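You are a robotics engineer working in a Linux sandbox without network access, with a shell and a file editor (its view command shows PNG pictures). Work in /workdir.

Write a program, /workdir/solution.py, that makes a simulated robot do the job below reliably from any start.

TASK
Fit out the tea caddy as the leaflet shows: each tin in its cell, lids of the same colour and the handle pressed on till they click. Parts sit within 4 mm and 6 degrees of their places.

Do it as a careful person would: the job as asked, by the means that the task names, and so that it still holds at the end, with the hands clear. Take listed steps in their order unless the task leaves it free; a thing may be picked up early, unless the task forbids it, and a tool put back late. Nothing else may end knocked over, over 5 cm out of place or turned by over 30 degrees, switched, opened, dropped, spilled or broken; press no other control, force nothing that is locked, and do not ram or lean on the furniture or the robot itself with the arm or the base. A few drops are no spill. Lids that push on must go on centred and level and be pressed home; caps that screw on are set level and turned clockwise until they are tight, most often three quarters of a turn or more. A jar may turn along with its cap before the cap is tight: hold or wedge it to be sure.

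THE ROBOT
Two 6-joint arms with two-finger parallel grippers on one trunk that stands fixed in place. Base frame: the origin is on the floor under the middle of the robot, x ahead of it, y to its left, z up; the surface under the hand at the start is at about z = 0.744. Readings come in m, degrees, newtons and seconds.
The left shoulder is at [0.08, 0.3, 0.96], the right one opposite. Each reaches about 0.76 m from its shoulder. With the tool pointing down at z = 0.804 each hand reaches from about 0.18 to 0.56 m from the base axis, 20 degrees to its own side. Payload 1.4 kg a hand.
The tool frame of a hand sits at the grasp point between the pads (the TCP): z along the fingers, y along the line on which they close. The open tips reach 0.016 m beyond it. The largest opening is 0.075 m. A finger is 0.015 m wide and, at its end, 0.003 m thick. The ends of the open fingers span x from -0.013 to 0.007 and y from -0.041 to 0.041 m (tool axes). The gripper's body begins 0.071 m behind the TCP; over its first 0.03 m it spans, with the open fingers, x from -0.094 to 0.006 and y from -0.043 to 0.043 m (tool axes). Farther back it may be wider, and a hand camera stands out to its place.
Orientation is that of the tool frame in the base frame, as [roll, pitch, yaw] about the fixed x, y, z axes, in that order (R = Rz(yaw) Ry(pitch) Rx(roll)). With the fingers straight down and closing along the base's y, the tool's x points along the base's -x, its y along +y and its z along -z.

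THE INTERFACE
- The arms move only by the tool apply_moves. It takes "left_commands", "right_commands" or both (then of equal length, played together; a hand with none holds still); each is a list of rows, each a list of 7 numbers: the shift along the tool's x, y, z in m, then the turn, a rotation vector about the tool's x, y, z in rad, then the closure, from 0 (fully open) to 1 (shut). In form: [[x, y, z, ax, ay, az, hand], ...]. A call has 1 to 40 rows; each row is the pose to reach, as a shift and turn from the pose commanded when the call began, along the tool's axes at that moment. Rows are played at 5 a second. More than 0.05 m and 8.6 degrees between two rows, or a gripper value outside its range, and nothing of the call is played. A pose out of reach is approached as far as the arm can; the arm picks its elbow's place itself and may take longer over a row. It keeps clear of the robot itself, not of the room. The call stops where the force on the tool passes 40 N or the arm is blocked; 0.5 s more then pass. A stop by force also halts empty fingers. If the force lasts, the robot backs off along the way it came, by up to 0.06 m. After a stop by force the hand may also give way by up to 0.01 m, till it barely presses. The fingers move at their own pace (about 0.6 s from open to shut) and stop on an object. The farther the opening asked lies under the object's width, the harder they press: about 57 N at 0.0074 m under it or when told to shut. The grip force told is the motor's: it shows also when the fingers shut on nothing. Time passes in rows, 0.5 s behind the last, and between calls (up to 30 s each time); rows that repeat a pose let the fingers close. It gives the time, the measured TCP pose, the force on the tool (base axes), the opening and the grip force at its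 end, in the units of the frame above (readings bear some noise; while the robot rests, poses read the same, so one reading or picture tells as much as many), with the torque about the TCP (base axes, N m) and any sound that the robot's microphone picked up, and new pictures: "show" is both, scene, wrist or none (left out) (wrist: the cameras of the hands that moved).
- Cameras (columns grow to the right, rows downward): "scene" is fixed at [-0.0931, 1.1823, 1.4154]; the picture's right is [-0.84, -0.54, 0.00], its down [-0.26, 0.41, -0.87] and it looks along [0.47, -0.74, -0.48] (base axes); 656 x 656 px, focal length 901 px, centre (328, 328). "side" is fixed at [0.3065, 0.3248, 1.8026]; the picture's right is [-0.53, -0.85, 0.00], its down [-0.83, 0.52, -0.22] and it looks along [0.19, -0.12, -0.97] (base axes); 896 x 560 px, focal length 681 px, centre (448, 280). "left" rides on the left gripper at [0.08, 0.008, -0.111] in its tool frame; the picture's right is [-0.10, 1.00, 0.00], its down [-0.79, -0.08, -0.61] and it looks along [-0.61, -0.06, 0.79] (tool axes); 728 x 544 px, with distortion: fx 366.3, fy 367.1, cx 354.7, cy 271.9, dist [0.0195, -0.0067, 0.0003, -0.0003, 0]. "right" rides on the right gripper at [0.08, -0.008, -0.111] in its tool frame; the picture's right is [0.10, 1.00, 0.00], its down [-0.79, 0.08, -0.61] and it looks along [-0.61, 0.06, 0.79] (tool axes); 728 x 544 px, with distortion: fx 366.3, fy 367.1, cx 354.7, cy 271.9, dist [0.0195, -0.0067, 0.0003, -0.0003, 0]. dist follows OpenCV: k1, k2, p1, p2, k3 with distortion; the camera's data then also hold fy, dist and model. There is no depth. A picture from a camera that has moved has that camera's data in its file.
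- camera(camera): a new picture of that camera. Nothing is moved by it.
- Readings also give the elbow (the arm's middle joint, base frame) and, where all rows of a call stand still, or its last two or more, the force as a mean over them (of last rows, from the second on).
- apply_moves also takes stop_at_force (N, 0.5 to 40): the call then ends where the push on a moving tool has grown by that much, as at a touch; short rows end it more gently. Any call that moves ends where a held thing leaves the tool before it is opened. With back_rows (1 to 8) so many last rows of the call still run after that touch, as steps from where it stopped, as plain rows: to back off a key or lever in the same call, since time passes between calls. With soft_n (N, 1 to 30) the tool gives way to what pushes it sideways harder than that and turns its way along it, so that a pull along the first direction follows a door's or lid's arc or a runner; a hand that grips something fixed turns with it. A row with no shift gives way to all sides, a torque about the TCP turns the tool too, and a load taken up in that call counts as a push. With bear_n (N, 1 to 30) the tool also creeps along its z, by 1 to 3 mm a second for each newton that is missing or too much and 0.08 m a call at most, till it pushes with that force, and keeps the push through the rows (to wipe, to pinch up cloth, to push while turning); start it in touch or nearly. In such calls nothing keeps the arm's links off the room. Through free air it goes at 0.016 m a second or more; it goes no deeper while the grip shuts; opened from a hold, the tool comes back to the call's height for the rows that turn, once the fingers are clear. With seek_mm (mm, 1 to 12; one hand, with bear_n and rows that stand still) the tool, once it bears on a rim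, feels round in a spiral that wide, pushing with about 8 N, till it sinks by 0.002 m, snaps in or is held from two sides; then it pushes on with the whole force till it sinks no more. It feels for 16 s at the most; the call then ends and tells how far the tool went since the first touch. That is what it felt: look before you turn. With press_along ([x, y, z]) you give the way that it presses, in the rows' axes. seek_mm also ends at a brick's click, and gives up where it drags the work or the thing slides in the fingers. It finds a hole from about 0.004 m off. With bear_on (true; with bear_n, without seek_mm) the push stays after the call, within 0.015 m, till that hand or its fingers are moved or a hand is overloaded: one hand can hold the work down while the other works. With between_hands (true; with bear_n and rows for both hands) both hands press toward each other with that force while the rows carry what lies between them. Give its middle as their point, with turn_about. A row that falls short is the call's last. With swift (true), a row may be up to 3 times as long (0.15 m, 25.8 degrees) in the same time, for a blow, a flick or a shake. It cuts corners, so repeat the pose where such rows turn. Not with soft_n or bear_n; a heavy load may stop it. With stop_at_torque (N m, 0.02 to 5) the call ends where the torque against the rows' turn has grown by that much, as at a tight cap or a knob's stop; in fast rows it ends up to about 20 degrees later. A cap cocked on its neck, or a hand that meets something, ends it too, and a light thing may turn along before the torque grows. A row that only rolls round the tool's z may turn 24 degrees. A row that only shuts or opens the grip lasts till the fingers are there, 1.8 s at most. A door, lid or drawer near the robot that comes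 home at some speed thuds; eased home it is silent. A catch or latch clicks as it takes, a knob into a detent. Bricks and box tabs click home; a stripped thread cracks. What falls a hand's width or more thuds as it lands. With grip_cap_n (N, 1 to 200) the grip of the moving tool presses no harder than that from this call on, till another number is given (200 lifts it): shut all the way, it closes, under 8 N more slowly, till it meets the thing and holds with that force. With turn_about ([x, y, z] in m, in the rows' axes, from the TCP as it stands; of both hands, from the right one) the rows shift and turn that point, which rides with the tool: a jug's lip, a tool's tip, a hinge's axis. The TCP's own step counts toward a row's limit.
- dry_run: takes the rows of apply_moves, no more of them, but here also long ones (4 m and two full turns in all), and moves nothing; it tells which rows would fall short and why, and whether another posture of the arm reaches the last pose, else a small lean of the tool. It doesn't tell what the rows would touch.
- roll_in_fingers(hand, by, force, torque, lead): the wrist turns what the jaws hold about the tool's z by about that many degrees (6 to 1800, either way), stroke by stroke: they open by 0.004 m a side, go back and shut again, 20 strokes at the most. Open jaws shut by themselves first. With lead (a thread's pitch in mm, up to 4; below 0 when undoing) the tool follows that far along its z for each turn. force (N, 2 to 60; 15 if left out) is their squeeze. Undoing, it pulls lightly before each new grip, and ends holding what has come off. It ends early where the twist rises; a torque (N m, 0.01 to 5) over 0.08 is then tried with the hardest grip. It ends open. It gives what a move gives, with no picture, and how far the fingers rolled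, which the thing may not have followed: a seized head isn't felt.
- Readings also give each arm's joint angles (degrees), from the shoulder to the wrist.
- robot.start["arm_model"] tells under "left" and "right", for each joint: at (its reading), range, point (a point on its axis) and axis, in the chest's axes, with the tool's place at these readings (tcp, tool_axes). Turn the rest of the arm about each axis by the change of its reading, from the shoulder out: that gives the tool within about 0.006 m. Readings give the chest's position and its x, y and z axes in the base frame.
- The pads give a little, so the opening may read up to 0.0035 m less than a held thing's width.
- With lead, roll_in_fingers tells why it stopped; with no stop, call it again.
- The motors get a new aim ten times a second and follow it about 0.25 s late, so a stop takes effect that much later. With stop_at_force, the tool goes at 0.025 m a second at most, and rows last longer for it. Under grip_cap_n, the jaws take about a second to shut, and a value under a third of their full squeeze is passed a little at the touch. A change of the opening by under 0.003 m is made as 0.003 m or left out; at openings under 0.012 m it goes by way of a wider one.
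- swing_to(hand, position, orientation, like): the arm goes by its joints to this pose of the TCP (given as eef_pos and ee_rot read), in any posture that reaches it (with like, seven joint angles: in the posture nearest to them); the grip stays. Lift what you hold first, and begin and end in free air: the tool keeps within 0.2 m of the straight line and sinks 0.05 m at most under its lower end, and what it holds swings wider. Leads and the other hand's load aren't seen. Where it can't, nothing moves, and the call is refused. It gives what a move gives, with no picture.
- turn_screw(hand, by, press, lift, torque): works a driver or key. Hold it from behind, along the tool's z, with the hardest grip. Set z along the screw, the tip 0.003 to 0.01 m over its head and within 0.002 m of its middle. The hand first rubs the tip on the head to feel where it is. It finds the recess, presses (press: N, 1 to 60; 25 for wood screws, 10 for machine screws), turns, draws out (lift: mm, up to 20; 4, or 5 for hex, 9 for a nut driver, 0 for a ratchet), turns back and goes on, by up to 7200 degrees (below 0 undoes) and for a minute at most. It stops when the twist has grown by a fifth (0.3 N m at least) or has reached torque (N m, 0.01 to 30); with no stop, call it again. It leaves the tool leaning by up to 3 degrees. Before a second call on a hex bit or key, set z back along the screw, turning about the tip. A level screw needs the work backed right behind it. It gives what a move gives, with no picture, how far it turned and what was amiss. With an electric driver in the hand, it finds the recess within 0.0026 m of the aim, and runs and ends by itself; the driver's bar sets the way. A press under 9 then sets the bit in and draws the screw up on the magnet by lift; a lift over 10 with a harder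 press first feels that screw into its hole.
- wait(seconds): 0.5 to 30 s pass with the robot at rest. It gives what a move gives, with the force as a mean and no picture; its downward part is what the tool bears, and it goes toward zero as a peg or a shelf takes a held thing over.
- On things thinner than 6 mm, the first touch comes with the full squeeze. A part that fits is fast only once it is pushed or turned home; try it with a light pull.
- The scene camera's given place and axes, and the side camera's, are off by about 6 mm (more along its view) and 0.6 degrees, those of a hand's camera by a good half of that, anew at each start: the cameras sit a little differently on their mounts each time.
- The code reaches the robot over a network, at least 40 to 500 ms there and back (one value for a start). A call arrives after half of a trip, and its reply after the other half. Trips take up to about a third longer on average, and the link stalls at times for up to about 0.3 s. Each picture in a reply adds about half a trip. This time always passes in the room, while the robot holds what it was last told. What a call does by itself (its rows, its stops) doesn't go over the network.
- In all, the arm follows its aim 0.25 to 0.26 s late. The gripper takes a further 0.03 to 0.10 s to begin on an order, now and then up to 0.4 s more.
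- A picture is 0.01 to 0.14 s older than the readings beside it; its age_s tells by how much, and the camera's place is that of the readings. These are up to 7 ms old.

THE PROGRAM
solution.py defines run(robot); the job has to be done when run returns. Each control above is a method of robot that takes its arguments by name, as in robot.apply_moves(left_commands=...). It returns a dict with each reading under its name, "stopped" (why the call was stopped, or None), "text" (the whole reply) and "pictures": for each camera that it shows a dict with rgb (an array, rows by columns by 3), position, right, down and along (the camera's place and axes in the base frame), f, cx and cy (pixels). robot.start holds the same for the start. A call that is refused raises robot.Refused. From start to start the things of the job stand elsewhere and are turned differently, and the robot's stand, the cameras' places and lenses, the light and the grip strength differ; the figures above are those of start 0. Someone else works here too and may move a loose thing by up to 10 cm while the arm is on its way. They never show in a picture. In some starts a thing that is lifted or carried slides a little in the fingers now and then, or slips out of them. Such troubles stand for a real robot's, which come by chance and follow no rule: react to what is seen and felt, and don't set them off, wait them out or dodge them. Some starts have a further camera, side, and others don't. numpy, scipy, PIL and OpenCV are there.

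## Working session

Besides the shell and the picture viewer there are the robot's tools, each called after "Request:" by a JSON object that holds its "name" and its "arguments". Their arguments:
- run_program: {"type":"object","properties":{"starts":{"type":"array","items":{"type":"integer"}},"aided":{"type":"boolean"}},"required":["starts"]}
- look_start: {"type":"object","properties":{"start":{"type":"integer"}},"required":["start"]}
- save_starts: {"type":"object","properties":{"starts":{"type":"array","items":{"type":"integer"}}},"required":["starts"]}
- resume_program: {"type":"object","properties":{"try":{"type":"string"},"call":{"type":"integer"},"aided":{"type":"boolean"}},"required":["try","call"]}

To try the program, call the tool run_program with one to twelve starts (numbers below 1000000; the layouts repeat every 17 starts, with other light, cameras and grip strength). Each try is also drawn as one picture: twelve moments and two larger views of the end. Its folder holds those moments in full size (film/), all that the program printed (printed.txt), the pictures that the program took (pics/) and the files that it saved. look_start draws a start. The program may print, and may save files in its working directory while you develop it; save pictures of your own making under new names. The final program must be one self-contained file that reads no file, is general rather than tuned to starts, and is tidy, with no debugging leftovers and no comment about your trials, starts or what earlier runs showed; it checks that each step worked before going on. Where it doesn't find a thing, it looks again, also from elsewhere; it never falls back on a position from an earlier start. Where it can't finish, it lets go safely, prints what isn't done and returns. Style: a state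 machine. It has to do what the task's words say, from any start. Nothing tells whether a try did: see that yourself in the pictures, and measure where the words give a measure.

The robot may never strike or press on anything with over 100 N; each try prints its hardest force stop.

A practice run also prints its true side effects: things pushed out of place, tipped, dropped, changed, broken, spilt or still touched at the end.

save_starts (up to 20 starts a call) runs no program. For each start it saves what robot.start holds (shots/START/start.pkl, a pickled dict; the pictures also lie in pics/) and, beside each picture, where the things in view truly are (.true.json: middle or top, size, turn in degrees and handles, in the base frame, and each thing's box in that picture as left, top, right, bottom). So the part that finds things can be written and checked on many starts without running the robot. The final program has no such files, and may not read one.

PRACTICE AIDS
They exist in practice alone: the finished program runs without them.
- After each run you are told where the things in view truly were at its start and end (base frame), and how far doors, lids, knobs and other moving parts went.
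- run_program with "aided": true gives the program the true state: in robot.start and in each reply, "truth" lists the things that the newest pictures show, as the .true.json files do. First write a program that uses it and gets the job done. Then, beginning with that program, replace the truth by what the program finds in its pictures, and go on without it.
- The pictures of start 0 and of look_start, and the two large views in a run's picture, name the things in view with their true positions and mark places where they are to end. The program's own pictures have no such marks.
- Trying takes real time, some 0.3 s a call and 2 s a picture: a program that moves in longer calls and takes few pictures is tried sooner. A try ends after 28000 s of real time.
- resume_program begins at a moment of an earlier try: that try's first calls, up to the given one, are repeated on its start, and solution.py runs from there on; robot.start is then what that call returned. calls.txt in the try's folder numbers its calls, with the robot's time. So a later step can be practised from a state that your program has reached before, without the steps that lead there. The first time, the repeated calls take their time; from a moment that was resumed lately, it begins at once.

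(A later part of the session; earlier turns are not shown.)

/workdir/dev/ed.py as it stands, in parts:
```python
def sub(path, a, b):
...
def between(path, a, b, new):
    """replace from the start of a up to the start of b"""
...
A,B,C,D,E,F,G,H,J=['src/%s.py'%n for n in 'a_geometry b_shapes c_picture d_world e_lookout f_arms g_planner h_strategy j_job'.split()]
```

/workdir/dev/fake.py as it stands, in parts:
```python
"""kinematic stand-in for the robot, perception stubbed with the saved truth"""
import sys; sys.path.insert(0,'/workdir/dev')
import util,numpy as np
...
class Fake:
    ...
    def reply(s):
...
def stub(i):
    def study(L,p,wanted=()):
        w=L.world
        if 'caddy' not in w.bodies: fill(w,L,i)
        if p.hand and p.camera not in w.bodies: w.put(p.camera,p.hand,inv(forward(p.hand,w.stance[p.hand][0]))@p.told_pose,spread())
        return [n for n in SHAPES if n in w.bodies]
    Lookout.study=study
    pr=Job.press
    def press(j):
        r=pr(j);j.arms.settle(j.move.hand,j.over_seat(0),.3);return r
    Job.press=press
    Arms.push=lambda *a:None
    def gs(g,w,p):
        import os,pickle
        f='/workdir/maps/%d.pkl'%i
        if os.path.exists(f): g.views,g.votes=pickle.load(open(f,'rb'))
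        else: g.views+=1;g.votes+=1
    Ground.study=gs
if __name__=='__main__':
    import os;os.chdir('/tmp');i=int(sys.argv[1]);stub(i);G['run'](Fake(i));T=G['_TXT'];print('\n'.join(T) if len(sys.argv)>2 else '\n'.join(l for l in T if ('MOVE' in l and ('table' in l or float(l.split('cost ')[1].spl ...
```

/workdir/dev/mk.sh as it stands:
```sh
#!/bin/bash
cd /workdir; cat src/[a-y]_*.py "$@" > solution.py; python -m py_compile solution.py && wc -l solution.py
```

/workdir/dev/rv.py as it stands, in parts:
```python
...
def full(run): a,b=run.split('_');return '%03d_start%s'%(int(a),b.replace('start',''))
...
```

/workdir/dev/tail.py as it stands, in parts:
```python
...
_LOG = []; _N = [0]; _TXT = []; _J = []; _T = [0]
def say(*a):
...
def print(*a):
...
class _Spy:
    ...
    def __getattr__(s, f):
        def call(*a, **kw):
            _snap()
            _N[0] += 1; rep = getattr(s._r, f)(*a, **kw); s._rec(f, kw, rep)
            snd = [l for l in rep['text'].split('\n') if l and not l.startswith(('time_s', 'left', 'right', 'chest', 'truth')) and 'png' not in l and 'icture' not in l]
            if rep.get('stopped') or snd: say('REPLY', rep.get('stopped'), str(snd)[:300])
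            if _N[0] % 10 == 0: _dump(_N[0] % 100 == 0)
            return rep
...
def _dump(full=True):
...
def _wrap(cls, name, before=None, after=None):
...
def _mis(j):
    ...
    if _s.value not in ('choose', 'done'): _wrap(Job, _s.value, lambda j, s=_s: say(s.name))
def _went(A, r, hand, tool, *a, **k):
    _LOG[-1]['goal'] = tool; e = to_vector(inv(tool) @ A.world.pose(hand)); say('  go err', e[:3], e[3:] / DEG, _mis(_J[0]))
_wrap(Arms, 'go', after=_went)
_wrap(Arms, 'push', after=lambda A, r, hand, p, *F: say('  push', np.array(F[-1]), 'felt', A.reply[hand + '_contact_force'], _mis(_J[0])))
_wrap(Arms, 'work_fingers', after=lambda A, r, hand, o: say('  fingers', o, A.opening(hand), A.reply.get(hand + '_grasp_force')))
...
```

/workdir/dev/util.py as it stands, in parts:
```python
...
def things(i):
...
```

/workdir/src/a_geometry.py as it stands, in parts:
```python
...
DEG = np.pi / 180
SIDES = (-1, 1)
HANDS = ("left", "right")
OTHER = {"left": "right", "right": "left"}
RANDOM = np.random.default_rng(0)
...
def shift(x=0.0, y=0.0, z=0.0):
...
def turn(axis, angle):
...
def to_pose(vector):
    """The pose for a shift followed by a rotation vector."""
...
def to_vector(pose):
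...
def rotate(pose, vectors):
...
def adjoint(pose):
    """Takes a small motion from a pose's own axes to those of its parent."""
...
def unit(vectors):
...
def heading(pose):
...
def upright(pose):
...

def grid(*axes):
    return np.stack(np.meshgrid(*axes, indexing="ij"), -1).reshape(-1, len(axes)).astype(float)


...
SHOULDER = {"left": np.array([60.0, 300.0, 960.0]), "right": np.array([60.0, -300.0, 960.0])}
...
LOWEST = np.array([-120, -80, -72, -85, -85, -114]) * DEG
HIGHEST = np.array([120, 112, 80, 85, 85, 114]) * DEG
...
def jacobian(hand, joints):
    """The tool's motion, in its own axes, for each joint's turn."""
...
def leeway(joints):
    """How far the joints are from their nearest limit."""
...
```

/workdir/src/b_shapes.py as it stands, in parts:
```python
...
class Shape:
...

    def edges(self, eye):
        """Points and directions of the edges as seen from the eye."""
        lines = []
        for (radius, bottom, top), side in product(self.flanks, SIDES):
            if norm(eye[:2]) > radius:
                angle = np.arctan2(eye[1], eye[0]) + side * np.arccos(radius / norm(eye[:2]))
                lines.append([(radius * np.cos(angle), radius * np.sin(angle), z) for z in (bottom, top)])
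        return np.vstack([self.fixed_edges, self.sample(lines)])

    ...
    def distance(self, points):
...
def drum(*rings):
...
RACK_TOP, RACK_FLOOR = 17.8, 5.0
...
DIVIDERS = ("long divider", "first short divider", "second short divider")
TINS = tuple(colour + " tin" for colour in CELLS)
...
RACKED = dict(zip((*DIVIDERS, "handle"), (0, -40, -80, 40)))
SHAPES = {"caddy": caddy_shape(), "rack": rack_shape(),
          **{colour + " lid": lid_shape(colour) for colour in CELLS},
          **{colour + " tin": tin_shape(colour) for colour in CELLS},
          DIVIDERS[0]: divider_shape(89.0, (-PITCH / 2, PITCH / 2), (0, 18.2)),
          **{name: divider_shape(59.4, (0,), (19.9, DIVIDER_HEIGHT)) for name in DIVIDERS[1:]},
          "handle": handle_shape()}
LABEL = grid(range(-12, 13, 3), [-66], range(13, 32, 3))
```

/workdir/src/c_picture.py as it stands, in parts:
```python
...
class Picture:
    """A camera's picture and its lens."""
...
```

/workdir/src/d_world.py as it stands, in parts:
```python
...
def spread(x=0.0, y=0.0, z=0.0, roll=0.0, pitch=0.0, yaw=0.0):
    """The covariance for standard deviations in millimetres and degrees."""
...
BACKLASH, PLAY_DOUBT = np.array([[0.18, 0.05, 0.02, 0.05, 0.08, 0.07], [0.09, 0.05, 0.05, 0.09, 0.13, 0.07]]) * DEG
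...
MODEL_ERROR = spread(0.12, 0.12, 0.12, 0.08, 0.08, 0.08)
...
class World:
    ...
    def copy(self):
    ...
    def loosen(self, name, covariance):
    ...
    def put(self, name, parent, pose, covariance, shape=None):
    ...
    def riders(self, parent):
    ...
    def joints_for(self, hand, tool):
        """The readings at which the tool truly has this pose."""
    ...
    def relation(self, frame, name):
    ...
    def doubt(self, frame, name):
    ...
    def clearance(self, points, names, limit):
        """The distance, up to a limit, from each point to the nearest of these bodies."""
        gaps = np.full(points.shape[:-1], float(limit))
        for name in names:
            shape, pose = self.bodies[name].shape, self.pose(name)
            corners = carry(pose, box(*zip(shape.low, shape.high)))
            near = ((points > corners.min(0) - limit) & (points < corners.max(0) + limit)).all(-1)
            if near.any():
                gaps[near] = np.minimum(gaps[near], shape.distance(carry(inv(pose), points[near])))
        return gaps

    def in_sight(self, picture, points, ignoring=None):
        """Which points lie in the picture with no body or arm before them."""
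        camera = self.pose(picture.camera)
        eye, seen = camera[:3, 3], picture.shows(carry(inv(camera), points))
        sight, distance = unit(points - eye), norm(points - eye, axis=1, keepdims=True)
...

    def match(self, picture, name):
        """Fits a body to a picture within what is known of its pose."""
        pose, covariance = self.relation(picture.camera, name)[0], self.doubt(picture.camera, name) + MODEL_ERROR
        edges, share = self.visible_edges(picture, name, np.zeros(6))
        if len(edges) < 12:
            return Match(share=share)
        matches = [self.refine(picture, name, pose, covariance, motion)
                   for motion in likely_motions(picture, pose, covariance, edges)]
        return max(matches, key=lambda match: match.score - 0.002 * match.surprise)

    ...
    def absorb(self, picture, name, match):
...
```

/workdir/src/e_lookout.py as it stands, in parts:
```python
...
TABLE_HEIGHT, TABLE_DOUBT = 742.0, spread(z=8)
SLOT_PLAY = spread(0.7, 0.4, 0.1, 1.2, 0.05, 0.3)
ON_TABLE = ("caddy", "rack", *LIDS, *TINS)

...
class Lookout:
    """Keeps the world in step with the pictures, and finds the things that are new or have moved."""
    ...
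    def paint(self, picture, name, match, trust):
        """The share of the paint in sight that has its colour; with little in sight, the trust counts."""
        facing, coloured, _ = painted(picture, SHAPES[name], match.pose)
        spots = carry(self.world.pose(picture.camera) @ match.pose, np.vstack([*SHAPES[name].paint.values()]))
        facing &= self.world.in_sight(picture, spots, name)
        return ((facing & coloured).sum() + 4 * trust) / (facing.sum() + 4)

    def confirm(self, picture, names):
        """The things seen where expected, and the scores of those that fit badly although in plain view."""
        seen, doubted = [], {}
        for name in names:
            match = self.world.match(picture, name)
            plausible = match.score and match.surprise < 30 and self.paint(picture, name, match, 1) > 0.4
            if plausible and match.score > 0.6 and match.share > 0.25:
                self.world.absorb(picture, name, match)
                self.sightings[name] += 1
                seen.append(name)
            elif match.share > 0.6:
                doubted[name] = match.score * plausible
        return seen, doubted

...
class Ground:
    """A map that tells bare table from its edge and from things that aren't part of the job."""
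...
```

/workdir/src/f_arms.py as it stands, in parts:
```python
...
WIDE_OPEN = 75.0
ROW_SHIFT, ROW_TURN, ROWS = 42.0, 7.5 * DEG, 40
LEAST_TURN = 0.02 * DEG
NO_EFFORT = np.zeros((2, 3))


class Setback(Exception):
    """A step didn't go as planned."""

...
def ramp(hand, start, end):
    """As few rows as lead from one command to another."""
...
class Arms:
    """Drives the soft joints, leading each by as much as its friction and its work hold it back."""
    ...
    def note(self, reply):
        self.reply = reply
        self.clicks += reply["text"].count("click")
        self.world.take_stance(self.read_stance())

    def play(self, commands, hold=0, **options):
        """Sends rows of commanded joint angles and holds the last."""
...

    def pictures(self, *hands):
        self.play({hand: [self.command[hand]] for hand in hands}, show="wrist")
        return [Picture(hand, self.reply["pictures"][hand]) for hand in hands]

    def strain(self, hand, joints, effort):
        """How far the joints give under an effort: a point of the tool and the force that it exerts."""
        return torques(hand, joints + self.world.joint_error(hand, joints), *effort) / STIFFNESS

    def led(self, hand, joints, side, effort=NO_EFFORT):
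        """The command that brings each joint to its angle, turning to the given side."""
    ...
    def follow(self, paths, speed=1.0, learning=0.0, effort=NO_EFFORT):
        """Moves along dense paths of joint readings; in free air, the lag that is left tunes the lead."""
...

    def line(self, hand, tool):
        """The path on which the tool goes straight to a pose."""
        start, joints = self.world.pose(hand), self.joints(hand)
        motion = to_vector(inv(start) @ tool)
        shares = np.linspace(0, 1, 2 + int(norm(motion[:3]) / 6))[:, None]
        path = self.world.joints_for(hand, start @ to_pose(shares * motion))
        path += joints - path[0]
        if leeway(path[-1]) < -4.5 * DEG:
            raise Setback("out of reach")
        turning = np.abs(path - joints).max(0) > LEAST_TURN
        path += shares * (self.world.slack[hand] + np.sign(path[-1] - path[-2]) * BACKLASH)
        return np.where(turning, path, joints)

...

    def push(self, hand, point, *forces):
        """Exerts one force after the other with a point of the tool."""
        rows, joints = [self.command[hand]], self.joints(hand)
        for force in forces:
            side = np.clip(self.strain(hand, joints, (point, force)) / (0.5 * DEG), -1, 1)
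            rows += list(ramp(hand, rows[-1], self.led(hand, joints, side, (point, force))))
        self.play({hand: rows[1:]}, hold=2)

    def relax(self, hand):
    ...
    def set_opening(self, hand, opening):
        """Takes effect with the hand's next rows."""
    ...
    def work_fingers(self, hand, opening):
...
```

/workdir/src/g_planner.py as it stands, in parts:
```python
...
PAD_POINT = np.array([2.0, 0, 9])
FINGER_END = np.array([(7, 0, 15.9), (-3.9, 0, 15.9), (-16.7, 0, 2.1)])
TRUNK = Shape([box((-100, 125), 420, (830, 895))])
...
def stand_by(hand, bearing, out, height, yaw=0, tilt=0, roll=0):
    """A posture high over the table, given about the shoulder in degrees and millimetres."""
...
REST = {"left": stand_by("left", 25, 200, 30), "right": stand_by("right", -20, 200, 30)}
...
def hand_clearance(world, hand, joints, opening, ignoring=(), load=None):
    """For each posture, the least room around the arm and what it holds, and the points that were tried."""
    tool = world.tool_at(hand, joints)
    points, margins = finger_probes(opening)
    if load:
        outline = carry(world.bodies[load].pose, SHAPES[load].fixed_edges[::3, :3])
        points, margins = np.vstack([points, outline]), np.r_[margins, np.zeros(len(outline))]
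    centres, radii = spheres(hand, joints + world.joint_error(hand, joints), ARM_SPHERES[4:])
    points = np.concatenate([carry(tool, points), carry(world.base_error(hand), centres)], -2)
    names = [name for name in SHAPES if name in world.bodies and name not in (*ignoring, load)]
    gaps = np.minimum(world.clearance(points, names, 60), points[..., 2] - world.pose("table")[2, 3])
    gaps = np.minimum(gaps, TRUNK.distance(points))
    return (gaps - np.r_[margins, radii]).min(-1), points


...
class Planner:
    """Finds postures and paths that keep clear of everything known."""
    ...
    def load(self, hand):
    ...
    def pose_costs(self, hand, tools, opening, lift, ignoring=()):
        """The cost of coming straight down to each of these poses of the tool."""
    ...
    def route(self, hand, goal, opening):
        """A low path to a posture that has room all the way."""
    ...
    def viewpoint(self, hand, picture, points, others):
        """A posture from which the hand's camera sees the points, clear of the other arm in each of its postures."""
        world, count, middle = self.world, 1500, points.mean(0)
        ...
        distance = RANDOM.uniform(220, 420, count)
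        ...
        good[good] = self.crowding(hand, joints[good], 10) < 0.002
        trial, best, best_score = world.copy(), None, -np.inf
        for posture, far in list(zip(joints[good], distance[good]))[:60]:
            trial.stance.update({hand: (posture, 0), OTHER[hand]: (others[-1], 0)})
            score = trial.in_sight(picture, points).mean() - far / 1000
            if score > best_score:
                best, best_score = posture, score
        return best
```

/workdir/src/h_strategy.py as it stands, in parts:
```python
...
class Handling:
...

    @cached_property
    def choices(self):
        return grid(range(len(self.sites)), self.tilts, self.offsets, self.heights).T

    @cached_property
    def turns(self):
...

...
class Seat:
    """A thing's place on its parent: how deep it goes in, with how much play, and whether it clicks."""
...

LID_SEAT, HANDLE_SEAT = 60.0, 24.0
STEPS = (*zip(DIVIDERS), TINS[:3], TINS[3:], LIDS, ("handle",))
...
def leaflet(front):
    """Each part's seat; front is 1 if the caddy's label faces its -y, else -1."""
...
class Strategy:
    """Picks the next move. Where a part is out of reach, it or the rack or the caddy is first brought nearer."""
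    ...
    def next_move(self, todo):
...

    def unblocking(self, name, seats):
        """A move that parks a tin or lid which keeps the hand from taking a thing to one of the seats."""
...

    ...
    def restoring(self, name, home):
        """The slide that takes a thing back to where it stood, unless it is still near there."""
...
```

```bash
cd /workdir && export OMP_NUM_THREADS=1 && cp -r src src_old1 && cat > /tmp/e.py <<'E'
import sys; sys.path.insert(0,'/workdir/dev')
from ed import *
# ---- world
sub(D,'''        gaps = np.full(points.shape[:-1], float(limit))
''','''        gaps, limit = np.zeros(points.shape[:-1]) + limit, np.reshape(limit, (-1, 1))
''')
sub(D,'''    def match(self, picture, name):
        """Fits a body to a picture within what is known of its pose."""
        pose, covariance = self.relation(picture.camera, name)[0], self.doubt(picture.camera, name) + MODEL_ERROR
''','''    def match(self, picture, name, slack=0):
        """Fits a body to a picture within what is known of its pose, widened by the slack."""
        pose, covariance = self.relation(picture.camera, name)[0], self.doubt(picture.camera, name) + MODEL_ERROR + slack
''')
sub(G,'''    names = [name for name in SHAPES if name in world.bodies and name not in (*ignoring, load)]
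    gaps = np.minimum(world.clearance(points, names, 60), points[..., 2] - world.pose("table")[2, 3])
    gaps = np.minimum(gaps, TRUNK.distance(points))
    return (gaps - np.r_[margins, radii]).min(-1), points
''','''    margins = np.r_[margins, radii]
    names = [name for name in SHAPES if name in world.bodies and name not in (*ignoring, load)]
    gaps = np.minimum(world.clearance(points, names, margins + 24), points[..., 2] - world.pose("table")[2, 3])
    return (np.minimum(gaps, TRUNK.distance(points)) - margins).min(-1), points
''')
between(G,'''        trial, best, best_score = world.copy(), None, -np.inf''',None,'''        trial, best, best_score = world.copy(), None, -np.inf
        other_view = unit(middle - world.pose(OTHER[hand] + " camera")[:3, 3]) * bool(self.load(OTHER[hand]))
        for posture in joints[good][:60]:
            trial.stance.update({hand: (posture, 0), OTHER[hand]: (others[0], 0)})
            view = middle - trial.pose(picture.camera)[:3, 3]
            score = trial.in_sight(picture, points).mean() - norm(view) / 1000 + 0.4 * norm(np.cross(unit(view), other_view))
            if score > best_score:
                best, best_score = posture, score
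        return best
''')
# ---- lookout
sub(E,'''ON_TABLE =''','''NUDGE, SLIP = spread(4, 4, yaw=2.5), spread(4, 0.2, 4, 0.5, 6, 0.5)
ON_TABLE =''')
between(E,'''        for name in names:
            match = self.world.match(picture, name)''','''                self.sightings[name] += 1''','''        for name in names:
            match, slack = self.world.match(picture, name), 0
            mishap = {"table": NUDGE, **dict.fromkeys(HANDS, SLIP)}.get(self.world.bodies[name].parent)
            if mishap is not None and match.share > 0.25 and (match.score < 0.75 or match.surprise > 20):
                wider = self.world.match(picture, name, mishap)
                if wider.score > 0.68 and wider.score - 0.004 * wider.surprise > match.score - 0.004 * match.surprise + 0.07:
                    match, slack = wider, mishap
            plausible = match.score and match.surprise < 30 and self.paint(picture, name, match, 1) > 0.35
            if plausible and match.score > 0.6 and match.share > 0.25:
                self.world.loosen(name, slack)
                self.world.absorb(picture, name, match)
''')
sub(E,'''        facing &= self.world.in_sight(picture, spots, name)
''','''        facing &= self.world.in_sight(picture, spots, name) & (SHAPES[name].distance(SHAPES[name].spots) < 1)
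''')
sub(E,'''np.vstack([*SHAPES[name].paint.values()]))''','''SHAPES[name].spots)''')
sub(B,'''    def edges(self, eye):''','''    @cached_property
    def spots(self):
        return np.vstack([*self.paint.values()])

    def edges(self, eye):''')
# ---- arms
sub(F,'''LEAST_TURN = 0.02 * DEG
''','''LEAST_TURN = 0.02 * DEG
LEAST_STEP, RUN_UP = np.array([[0.08, 0.3, 0.6, 0.3, 0.3, 0.3], [0.7, 2, -1, 1, 1.2, 1.2]]) * DEG
ERROR_WEIGHTS = np.array([1, 1, 1, 30, 30, 60])
SWING, LIFT, PLANE, ALL = np.array([[1, 0, 0, 0, 0, 0], [0, 1, 0, 0, 0, 0], [0, 1, 1, 1, 0, 0], [1, 1, 1, 1, 1, 1]], bool)
CORRECTING = np.array([PLANE, SWING, PLANE, ALL, PLANE, ALL])
''')
sub(F,'''reply["text"].count("click")''','''reply["text"].count("snap") + reply["text"].count("click")''')
between(F,'''    def pictures(self''','''    def strain(''','''    def pictures(self, hands, show):
        self.play({hand: ramp(hand, self.command[hand], self.led(hand, self.joints(hand), 0)) for hand in hands}, show=show)
        return [Picture(name, self.reply["pictures"][name]) for name in (*hands, *FIXED_CAMERAS) if name in self.reply["pictures"]]

''')
between(F,'''    def line(self''','''    def push(''','''    def slopes(self, hand):
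        """How each joint's turn moves the load, or else the tool: outward, sideways, up, and about those axes."""
        joints = self.joints(hand)
        place = self.world.pose((self.world.riders(hand) + [hand])[0])[:3, 3]
        frame = inv(shift(*place) @ turn("z", joints[0])) @ self.world.pose(hand)
        return ERROR_WEIGHTS[:, None] * adjoint(frame) @ jacobian(hand, joints)

    def shared_out(self, hand, steps, moving):
        """The steps of the moving joints alone that do most nearly the same."""
        slopes = self.slopes(hand)
        return steps @ (np.linalg.pinv(slopes * moving) @ slopes).T * moving

    def go(self, hand, tool, speed=0.3, **options):
        """Goes straight to a pose. A joint whose step would be lost in its friction stands still."""
        start, joints = self.world.pose(hand), self.joints(hand)
        motion = to_vector(inv(start) @ tool)
        shares = np.linspace(0, 1, 2 + int(norm(motion[:3]) / 6))[:, None]
        path = self.world.joints_for(hand, start @ to_pose(shares * motion))
        if leeway(path[-1]) < -4.5 * DEG:
            raise Setback("out of reach")
        steps = self.shared_out(hand, path - path[0], np.abs(path - path[0]).max(0) > LEAST_STEP)
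        side = np.sign(steps[-1] - steps[-2])
        self.follow({hand: joints + steps + shares * (np.abs(side) * self.world.slack[hand] + side * BACKLASH)}, speed, **options)

    def dip(self, hand, depth):
        """Lowers the hand with the shoulder alone, which adds no error of the other joints."""
        joints = self.joints(hand)
        self.follow({hand: between(joints, joints - LIFT * depth / self.slopes(hand)[2, 1])}, 0.1)

    def settle(self, hand, tool, tolerance, above=0.0):
        """Gets to a pose in free air, or to where a dip leads to it, and tells whether that took a move.

        The joints that are off back away and come in again, always from the same side, so that they lag alike.
        """
        for attempt in range(9):
            joints, slopes = self.joints(hand), self.slopes(hand)
            step = np.clip(self.world.joints_for(hand, tool), LOWEST, HIGHEST) - joints + LIFT * above / slopes[2, 1]
            error = slopes @ step
            error -= slopes[:, 1] / slopes[2, 1] * np.clip(error[2], -above / 3, above / 3)
            moving = CORRECTING[np.abs(error) > tolerance * (1 + attempt / 8)].any(0)
            if not moving.any():
                break
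            goal = joints + self.shared_out(hand, step, moving)
            self.follow({hand: between(joints, goal - moving * RUN_UP, goal)}, 0.2, 1 / min(1.4 + attempt, 3.5))
        return attempt > 0

''')
sub(A,'''OTHER = {''','''FIXED_CAMERAS = ("side", "scene")
OTHER = {''')
# ---- strategy
sub(H,'LID_SEAT, HANDLE_SEAT = 60.0, 24.0','LID_SEAT, HANDLE_SEAT = 61.5, 23.5')
sub(H,'''    def unblocking(self''','''    def redirected(self, move, seats):
        """The move to the first of the seats that the hand can bring its load to as it holds it."""
        handling, grip = move.handling, inv(self.world.bodies[move.name].pose)
        for seat in seats:
            costs = self.planner.pose_costs(move.hand, self.world.pose(seat.parent) @ seat.pose @ handling.turns @ grip,
                                            handling.parting, handling.lift, (move.name,))
            if np.isfinite(costs.min()):
                return replace(move, seat=replace(seat, pose=seat.pose @ handling.turns[costs.argmin()]))
        return None

    def unblocking(self''')
E
python /tmp/e.py; cat > src/j_job.py <<'E'


# ---------------------------------------------------------------- the job

SURVEY = ((0, 0, 220, 40, 0, -5, 0), (32, 42, 260, 50, -15, 8, 8), (-10, 10, 300, 40, 25, 15, -10),
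          (-42, -32, 260, 50, 15, 8, -8))
SEARCH_PLACES = ((700, 0), (700, 300), (700, -300), (550, 600), (450, 0), (400, 300), (400, -300), (500, -600))
PECKS = np.array([(0, 0), (0, 0), (0, 1), (0, -1), (1.5, 0), (-1.5, 0), (0, 1.8), (0, -1.8)])
HOVER, STRIDE = 4.5, 12.0
PRESSES = (6, 13, 19, 25, 31)
WIGGLE = np.array([(1, 0), (0, 1), (-1, 0), (0, -1)] * 2 + [(0, 0)])
NARROW = 8.0
MOST_TRIES, MOST_SETBACKS, MOST_MOVES = 3, 20, 70


class State(Enum):
    """Each state's value names the method of Job that does its work and returns the next state."""
    SURVEY = "survey"
    CHOOSE = "choose"
    SEARCH = "search"
    REACH = "reach"
    GRIP = "grip"
    SLIDE = "slide"
    LIFT = "lift"
    CARRY = "carry"
    ENTER = "enter"
    LOWER = "lower"
    PRESS = "press"
    RELEASE = "release"
    CHECK = "check"
    RECOVER = "recover"
    FINISH = "finish"
    DONE = "done"


class Job:
    def __init__(self, robot):
        self.robot, self.arms = robot, Arms(robot)
        self.world, self.ground = self.arms.world, Ground()
        self.lookout, self.planner = Lookout(self.world), Planner(self.world, self.ground)
        self.strategy = Strategy(self.planner)
        self.todo, self.given_up = [name for step in STEPS for name in step], []
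        self.lenses, self.watching = {}, []
        self.move = self.origin = self.clear_height = self.rack_home = self.front = None
        self.moves = self.setbacks = self.tries = 0

    def run(self):
        state = State.SURVEY
        while state is not State.DONE:
            try:
                state = getattr(self, state.value)()
            except (Setback, self.robot.Refused) as trouble:
                print(f"{state.name}: {trouble}")
                self.setbacks += 1
                state = State.DONE if state is State.FINISH else State.RECOVER
        left = self.given_up + self.todo
        print("Not done: " + ", ".join(left) if left else "The caddy is fitted out.")

    # ---- looking

    def study(self, pictures, wanted=(), mapping=False):
        seen = set()
        for picture in pictures:
            seen.update(self.lookout.study(picture, set(wanted) - seen))
            self.lenses[picture.hand] = picture
            if mapping:
                self.ground.study(self.world, picture)
        return seen

    def look(self, *hands, show="wrist", **options):
        return self.study(self.arms.pictures(hands, show), **options)

    def aim_camera(self, hand, points, postures=()):
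        """Brings an empty hand to where its camera sees the points, clear of these postures of the other arm."""
        view = self.planner.viewpoint(hand, self.lenses[hand], points, [*postures, self.arms.joints(OTHER[hand])])
        if view is not None:
            self.arms.set_opening(hand, NARROW)
            with suppress(Setback):
                self.travel(hand, view)

    def look_at(self, points, wanted):
        hand = min((hand for hand in HANDS if not self.planner.load(hand)),
                   key=lambda hand: norm(points.mean(0) - SHOULDER[hand]))
        if not self.planner.load(OTHER[hand]):
            self.rest(OTHER[hand])
        self.aim_camera(hand, points)
        return self.look(hand, OTHER[hand], show="both", wanted=wanted)

    def missing(self):
        needed = ["caddy", *("rack" if name in RACKED else name for name in self.todo)]
        return [name for name in needed if not self.lookout.sightings[name]]

    def find(self, name):
        """Looks for a thing where it was last, and then all over the table."""
        places = [self.world.pose(name)[:2, 3]] * 3 if name in self.world.bodies else []
        for place in (*places, *SEARCH_PLACES):
            points = carry(self.world.pose("table") @ shift(*place), drum((50, 15), (150, 15)))
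            if name in self.look_at(points, [name]):
                return
        raise Setback(f"the {name} is nowhere to be seen")

    # ---- moving

    def travel(self, hand, goal):
        if np.abs(goal - self.arms.joints(hand)).max() > 2.5 * DEG:
            opening = max(self.arms.opening(hand), (1 - self.arms.closure[hand]) * WIDE_OPEN)
            self.arms.follow({hand: self.planner.route(hand, goal, opening)}, 0.7 if self.planner.load(hand) else 1)

    def rest(self, hand):
        self.travel(hand, REST[hand])

    def withdraw(self):
        """Takes the hand straight up from among the things."""
        if self.clear_height:
            tool = self.world.pose(self.move.hand)
            height, self.clear_height = self.clear_height - tool[2, 3], None
            self.arms.go(self.move.hand, shift(z=height) @ tool, 0.25, learning=0.5 * (height > 15))

    def over_thing(self, height):
        return shift(z=height) @ self.world.pose(self.move.name) @ self.move.grip

    def over_seat(self, height, offset=(0, 0)):
        """The tool's pose that holds the thing so high over its seat."""
        return self.seat_pose() @ shift(*offset, height) @ inv(self.world.bodies[self.move.name].pose)

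    def seat_pose(self):
        return self.world.pose(self.move.seat.parent) @ self.move.seat.pose

    def misfit(self):
        """Where the ends of the thing's foot are, from their places in the seat."""
        shape = SHAPES[self.move.name]
        ends = np.array([(shape.low[0], 0, 0), (shape.high[0], 0, 0)]) * (not shape.rings)
        return carry(inv(self.seat_pose()) @ self.world.pose(self.move.name), ends) - ends

    def check_grip(self):
        if self.arms.opening(self.move.hand) < self.move.handling.width / 3:
            raise Setback(f"the {self.move.name} has slipped out")

    def allow_slip(self, distance, angle):
        pads = adjoint(inv(self.world.bodies[self.move.name].pose) @ shift(*PAD_POINT))
        slip = spread(distance, 0.08 * distance, distance, 0.15 * distance, angle, 0.12 * distance)
        self.world.loosen(self.move.name, pads @ slip @ pads.T)

    def allow_nudge(self, name, amount):
        """Contact may have moved this thing and whatever it stands in."""
        while name != "table":
            self.world.loosen(name, amount ** 2 * spread(1, 1, yaw=0 if SHAPES[name].rings else 0.4))
            name = self.world.bodies[name].parent

    def sound(self):
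        """After a touch, the heights of the thing's ends over its seat."""
        self.check_grip()
        self.allow_slip(0.3, 2.5)
        self.allow_nudge(self.move.seat.parent, 0.7)
        self.look(*self.watching)
        return self.misfit()[:, 2]

    def bear(self, force, wiggle):
        foot = self.world.bodies[self.move.name].pose[:3, 3]
        self.arms.push(self.move.hand, foot, *np.c_[wiggle * WIGGLE, np.full(len(WIGGLE), -force)])

    # ---- the states

    def survey(self):
        pictures = self.robot.start["pictures"]
        self.study([Picture(name, pictures[name]) for name in (*FIXED_CAMERAS, *HANDS) if name in pictures], mapping=True)
        for hand in HANDS:
            self.arms.set_opening(hand, NARROW)
        for *bearings, out, height, yaw, tilt, roll in SURVEY:
            self.arms.follow({hand: between(self.arms.joints(hand), stand_by(hand, bearing, out, height, yaw, tilt, roll))
                              for hand, bearing in zip(HANDS, bearings)})
            self.look(*HANDS, mapping=True)
        self.ground.finish(self.world)
        return State.CHOOSE

    def choose(self):
        self.moves += 1
        if self.moves > MOST_MOVES or self.setbacks > MOST_SETBACKS:
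            return State.FINISH
        votes = self.lookout.label_votes
        if not self.front and TINS[0] in self.todo[:1] and abs(votes) > 0.8:
            self.front = np.sign(votes)
            self.strategy.seats = leaflet(self.front)
        if self.missing() or not self.front and TINS[0] in self.todo[:1]:
            return State.SEARCH
        if not self.todo:
            self.move = self.rack_home is not None and self.strategy.restoring("rack", self.rack_home)
            return State.REACH if self.move else State.FINISH
        self.move = self.strategy.next_move(self.todo)
        if self.move:
            return State.REACH
        self.given_up += [name for name in self.todo if self.todo[0] in (name, self.strategy.seats[name].parent)]
        self.todo = [name for name in self.todo if name not in self.given_up]
        return State.FINISH if set(DIVIDERS) & set(self.given_up) else State.CHOOSE

    def search(self):
        if self.missing():
            self.find(self.missing()[0])
        else:
            caddy, votes = self.world.pose("caddy"), self.lookout.label_votes
            for side in SIDES:
                self.look_at(carry(caddy, LABEL * (1, side, 1)), ["caddy"])
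            if abs(self.lookout.label_votes) <= abs(votes):
                raise Setback("the caddy's label can't be seen")
        return State.CHOOSE

    def reach(self):
        name, hand, handling = self.move.name, self.move.hand, self.move.handling
        planned = self.over_thing(handling.lift)
        self.rest(OTHER[hand])
        self.arms.set_opening(hand, handling.opening)
        self.travel(hand, self.world.joints_for(hand, planned))
        holder = self.world.bodies[name].parent
        if not {name, holder, *self.world.riders(name)} & self.look(hand, wanted=[name, holder]):
            self.lookout.sightings[name if holder == "table" else holder] = 0
            raise Setback(f"the {name} isn't where it was")
        return State.GRIP if alike(planned, self.over_thing(handling.lift), 8, 4) else State.CHOOSE

    def grip(self):
        name, hand, handling = self.move.name, self.move.hand, self.move.handling
        self.clear_height = self.over_thing(handling.lift)[2, 3]
        self.arms.settle(hand, self.over_thing(0.6 * handling.lift), 2)
        if handling.press is not None:
            self.arms.go(hand, self.over_thing(-0.4 * handling.press))
            return State.SLIDE
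        self.arms.go(hand, self.over_thing(0), 0.2)
        self.arms.settle(hand, self.over_thing(0), 1.5)
        self.arms.work_fingers(hand, 0)
        if not handling.width / 3 < self.arms.opening(hand) < handling.width + 3:
            raise Setback(f"the fingers missed the {name}")
        return State.SLIDE if name == "caddy" else State.LIFT

    def slide(self):
        name, hand, world = self.move.name, self.move.hand, self.world
        if name == "rack" and self.rack_home is None:
            self.rack_home = world.bodies[name].pose
        start = world.pose(name)
        grip, motion = inv(start) @ world.pose(hand), to_vector(inv(start) @ self.seat_pose())
        force = 2 * unit(rotate(start, motion[:3])) - (0, 0, self.move.handling.press or 0)
        try:
            self.arms.push(hand, FINGER_END[0], force * (0, 0, 1))
            for share in (*np.linspace(0, 1, 2 + int(norm(motion[:3]) / 20))[1:], 1):
                tool = start @ to_pose(share * motion) @ grip
                self.arms.go(hand, tool, 0.2, effort=(FINGER_END[0], force))
                lag = (carry(tool, FINGER_END) - carry(world.pose(hand), FINGER_END))[0]
                force += 0.1 * lag * (1, 1, 0)
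                if norm(force[:2]) > 12:
                    raise Setback(f"the {name} doesn't slide")
        finally:
            moved = inv(world.pose("table")) @ world.pose(hand) @ inv(grip)
            world.put(name, "table", shift(*moved[:2, 3]) @ turn("z", heading(moved)), spread(8, 8, yaw=4))
        return State.RELEASE

    def lift(self):
        name, hand, body = self.move.name, self.move.hand, self.world.bodies[self.move.name]
        self.origin, self.tries = Seat(body.parent, body.pose), 0
        if body.parent == "rack":
            self.origin = Seat("rack", upright(body.pose), RACK_TOP - RACK_FLOOR, 0.8)
        held = inv(self.world.pose(hand)) @ self.world.pose(name)
        self.allow_nudge(body.parent, 2)
        self.world.put(name, hand, shift(held[0, 3], 0, held[2, 3]) @ turn("y", np.arctan2(held[0, 2], held[2, 2])), spread())
        self.allow_slip(2, 2.5)
        self.withdraw()
        self.check_grip()
        return State.CARRY

    def carry(self):
        name, hand, seat, lift = self.move.name, self.move.hand, self.move.seat, self.move.handling.lift
        planned = self.over_seat(lift)
        self.rest(OTHER[hand])
        self.travel(hand, self.world.joints_for(hand, planned))
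        self.check_grip()
        self.watching = [hand]
        if name in RACKED:
            foot = grid(np.linspace(-1.05, 1.05, 9) * SHAPES[name].high[0], (-8, 8), (1, 25))
            postures = [self.world.joints_for(hand, self.over_seat(height)) for height in (lift, 0)]
            self.aim_camera(OTHER[hand], carry(self.seat_pose() @ shift(z=seat.depth), foot), postures)
            self.watching = [OTHER[hand], hand]
        seen = self.look(*self.watching, wanted=["caddy"] * (seat.parent != "table"))
        if seat.parent != "table" and not {"caddy", seat.parent} & seen:
            self.find("caddy")
        if alike(planned, self.over_seat(lift), 15, 8):
            return State.ENTER
        move = self.strategy.redirected(self.move, [seat])
        if not move:
            self.tries = MOST_TRIES
            raise Setback(f"the hand can't bring the {name} to its seat")
        self.move = move
        return State.CARRY

    def enter(self):
        hand, seat = self.move.hand, self.move.seat
        self.arms.clicks, self.clear_height = 0, self.over_seat(self.move.handling.lift)[2, 3]
        if not seat.depth:
            self.arms.settle(hand, self.over_seat(0), 2, HOVER)
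            self.arms.dip(hand, 2 * HOVER)
            return State.RELEASE
        self.arms.settle(hand, self.over_seat(seat.depth + 10), 3)
        drift = np.zeros(2)
        for peck in PECKS:
            for _ in range(4):
                if not self.arms.settle(hand, self.over_seat(seat.depth, (peck + drift) * seat.play), seat.play / 2, HOVER):
                    break
                self.check_grip()
                self.allow_slip(0.3, 0.4)
                self.look(*self.watching)
            self.arms.dip(hand, self.misfit()[:, 2].mean() - seat.depth + 7)
            heights = self.sound()
            if heights.max() < seat.depth - 3.2 or self.arms.clicks:
                return State.LOWER
            if heights.min() < seat.depth - 3.2:
                drift[0] = drift[0] / 2 + 0.7 * np.sign(heights[0] - heights[1])
            self.arms.go(hand, shift(z=seat.depth + HOVER - heights.min()) @ self.world.pose(hand), 0.2)
        raise Setback(f"the {self.move.name} doesn't go in")

    def lower(self):
        hand, seat = self.move.hand, self.move.seat
        height, force, home = self.misfit()[:, 2].max(), 0, 7 if seat.clicks else 2.5
        while height > home and not self.arms.clicks:
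            if force:
                self.bear(force, 2)
            else:
                self.arms.go(hand, self.over_seat(max(height - STRIDE, -4)), 0.12)
            before, height = height, self.sound().max()
            force = 0 if height < max(before - 3, home) else 2 + 1.5 * force
            if force > 20:
                raise Setback(f"the {self.move.name} is stuck")
        return State.PRESS

    def press(self):
        if not self.move.seat.clicks:
            self.bear(4, 0.7)
            return State.RELEASE
        for force in PRESSES:
            self.bear(force, 0)
            if self.arms.clicks:
                return State.RELEASE
        raise Setback(f"the {self.move.name} doesn't click")

    def release(self):
        name, hand, seat = self.move.name, self.move.hand, self.move.seat
        self.arms.relax(hand)
        if self.planner.load(hand):
            self.check_grip()
            offset = np.clip(self.misfit().mean(0)[:2], -seat.play, seat.play) * (not seat.clicks)
            self.world.put(name, seat.parent, seat.pose @ shift(*offset), SEATED * min(seat.play, 2) ** 2)
            self.allow_nudge(seat.parent, 1)
        self.arms.work_fingers(hand, self.move.handling.parting)
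        self.withdraw()
        return State.CHECK

    def check(self):
        name, seat = self.move.name, self.move.seat
        if name not in self.look(self.move.hand, OTHER[self.move.hand], wanted=[name]) and seat.parent == "table":
            self.find(name)
        if seat.parent not in ("table", "rack"):
            self.todo.remove(name)
        return State.CHOOSE

    def recover(self):
        if self.setbacks > MOST_SETBACKS + 2 * MOST_TRIES:
            return State.FINISH
        if not self.move:
            return State.CHOOSE
        name, hand, handling = self.move.name, self.move.hand, self.move.handling
        if self.planner.load(hand) and self.arms.opening(hand) > handling.width / 3:
            self.withdraw()
            self.tries += 1
            if self.tries >= MOST_TRIES:
                spots = [spot for spot, _ in self.strategy.spots(name)] if SHAPES[name].rings else [self.origin]
                self.move = self.strategy.redirected(self.move, spots) or self.move
            return State.CARRY
        if self.planner.load(hand):
            self.world.put(name, self.origin.parent, self.origin.pose, SLOT_PLAY)
            self.lookout.sightings[name] = 0
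            return State.FINISH
        if self.arms.closure[hand] == 1:
            self.arms.work_fingers(hand, min(self.arms.opening(hand) + 12, WIDE_OPEN))
        self.withdraw()
        return State.CHOOSE

    def finish(self):
        for hand in HANDS:
            self.rest(hand)
        self.look(*HANDS, show="both")
        return State.DONE


def run(robot):
    Job(robot).run()
E
cat > /tmp/e.py <<'E'
import sys; sys.path.insert(0,'/workdir/dev')
from ed import *
sub(A,'''def grid(''','''def alike(first, second, millimetres, degrees):
    change = to_vector(inv(first) @ second)
    return norm(change[:3]) < millimetres and norm(change[3:]) < degrees * DEG


def grid(''')
sub(E,'SLOT_PLAY = spread(0.7, 0.4, 0.1, 1.2, 0.05, 0.3)','SLOT_PLAY, SEATED = spread(0.7, 0.4, 0.1, 1.2, 0.05, 0.3), spread(0.7, 0.7, 0.3, 0.2, 0.2, 0.3)')
T='dev/tail.py'
between(T,'def _went(','_wrap(Arms, \'push\'','''def _err(A, hand, tool):
    _LOG[-1]['goal'] = tool; return A.slopes(hand) @ (A.world.joints_for(hand, tool) - A.joints(hand))
_S = [0]
_wrap(Arms, 'go', after=lambda A, r, hand, tool, *a, **k: say('  go', _err(A, hand, tool), _mis(_J[0])))
_wrap(Arms, 'settle', lambda *a, **k: _S.__setitem__(0, _N[0]), lambda A, r, hand, tool, *a, **k: say('  settle', _N[0] - _S[0], a[0], _err(A, hand, tool)))
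_wrap(Arms, 'dip', after=lambda A, r, hand, d: say('  dip', _mis(_J[0])))
''')
sub(T,"if _N[0] % 10 == 0: _dump(_N[0] % 100 == 0)","if _N[0] % 10 == 0: _dump(_N[0] % 200 == 0)")
sub('dev/fake.py','''    pr=Job.press
    def press(j):
        r=pr(j);j.arms.settle(j.move.hand,j.over_seat(0),.3);return r
    Job.press=press
    Arms.push=lambda *a:None
''','''    def push(a,*k): a.clicks+=1
    Arms.push=push
''')
E
python /tmp/e.py && dev/mk.sh dev/tail.py && time python dev/fake.py 29 v > /tmp/o.txt; head -60 /tmp/o.txt | cut -c1-130 | tail -52; tail -3 /tmp/o.txt; grep -c . /tmp/o.txt; grep PRINT /tmp/o.txt
```

```text
2071 solution.py
The caddy is fitted out. | moves 17 setbacks 0
[0 0] SURVEY
[0 0]   look sslr ca ra grL reL yeL blL orL puL | moves 17 setbacks 0
The caddy is fitted out. | moves 17 setbacks 0
[0 0] SURVEY
[0 0]   look sslr ca ra grL reL yeL blL orL puL | moves 17 setbacks 0
3
real	0m16.493s
user	0m15.703s
sys	0m0.727s
```

```bash
cd /workdir && export OMP_NUM_THREADS=1 && sed -i "s/T=G\['_TXT'\];print(/T=G['_TXT'];G['_bi'].print(/" dev/fake.py && python dev/fake.py 29 v > /tmp/o.txt; sed -n 8,42p /tmp/o.txt | cut -c1-130; tail -2 /tmp/o.txt | cut -c1-100; grep PRINT /tmp/o.txt
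```

```text
[8 15] == MOVE long divider right -> caddy cost 4.8 tilt 40 from [ 564. -134.] to [437. 130.]
[8 15] REACH
[11 23]   look rss ca ra loD 18 
[11 23] GRIP
[12 26]   settle 1 2 [-0.1 -0.  -0.   0.   0.  -0. ]
[13 28]   go [ 0.1  0.1  0.1  0.  -0.  -0. ] 
[13 28]   settle 0 1.50 [ 0.1  0.1  0.1  0.  -0.  -0. ]
[14 30]   fingers 0 5.00 None
[14 30] LIFT
[15 33]   go [ 0.  -0.3  0.1 -0.  -0.   0. ] 
[15 33] CARRY
[19 47]   look lrss ca ra loD 18 [-0.4  0.1 53.  -0.4 -0.4 52.6] lean [0.1 0. ]
[19 47] ENTER
[20 50]   settle 1 3 [ 0.   0.5  0.   0.  -0.   0.2]
[21 53]   settle 1 0.30 [-1.5 -0.1 -4.5  0.   0.2  0.1]
[22 54]   look lrss ca ra loD 18 [ 0.8 -1.  42.2  0.8 -1.3 42.8] lean [-0.2  0.4]
[22 54]   settle 0 0.30 [-1.5 -0.1 -4.5  0.   0.2  0.1]
[23 57]   dip [-1.3  2.1 31.8 -1.3  1.8 30.3] lean [ 0.5 -0.5]
[24 58]   look lrss ca ra loD 18 [-1.3  2.1 31.8 -1.3  1.8 30.3] lean [ 0.5 -0.5]
[24 58] LOWER
[25 60]   go [ 0.1  0.1  0.1  0.  -0.   0.1] [-0.1  0.2 19.8 -0.1 -0.2 19.6] lean [0.1 0. ]
[26 61]   look lrss ca ra loD 18 [-0.1  0.2 19.8 -0.1 -0.2 19.6] lean [0.1 0. ]
[27 63]   go [ 0.1  0.2  0.1  0.  -0.   0.1] [-0.2  0.1  7.9 -0.2 -0.2  7.6] lean [0.1 0. ]
[28 64]   look lrss ca ra loD 18 [-0.2  0.1  7.9 -0.2 -0.2  7.6] lean [0.1 0. ]
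[29 66]   go [-0.   0.3  0.   0.  -0.1  0.1] [-0.2 -0.  -3.7 -0.2 -0.4 -4.3] lean [ 0.2 -0.1]
[30 67]   look lrss ca ra loD 18 [-0.2 -0.  -3.7 -0.2 -0.4 -4.3] lean [ 0.2 -0.1]
[30 67] PRESS
[30 67] RELEASE
[31 69]   fingers 13 13.00 None
[32 72]   go [-0.  -0.4  0.  -0.  -0.   0. ] [-0.2 -0.2  0.  -0.2 -0.2  0. ] lean [0. 0.]
[32 72] CHECK
[33 73]   look rlss ca ra loD 18 [-0.2 -0.2  0.  -0.2 -0.2  0. ] lean [0. 0.]
[33 73] == MOVE first short divider right -> caddy cost 1.8 tilt 35 from [ 528. -151.] to [432. 159.]
[33 73] REACH
[36 83]   look rss ca ra fiSD 18 
[336 751]   look lrss ca ra grL reL yeL blL orL puL grT reT yeT blT orT puT loD fiSD seSD ha 18 
[336 751] PRINT The caddy is fitted out.
[336 751] PRINT The caddy is fitted out.
```

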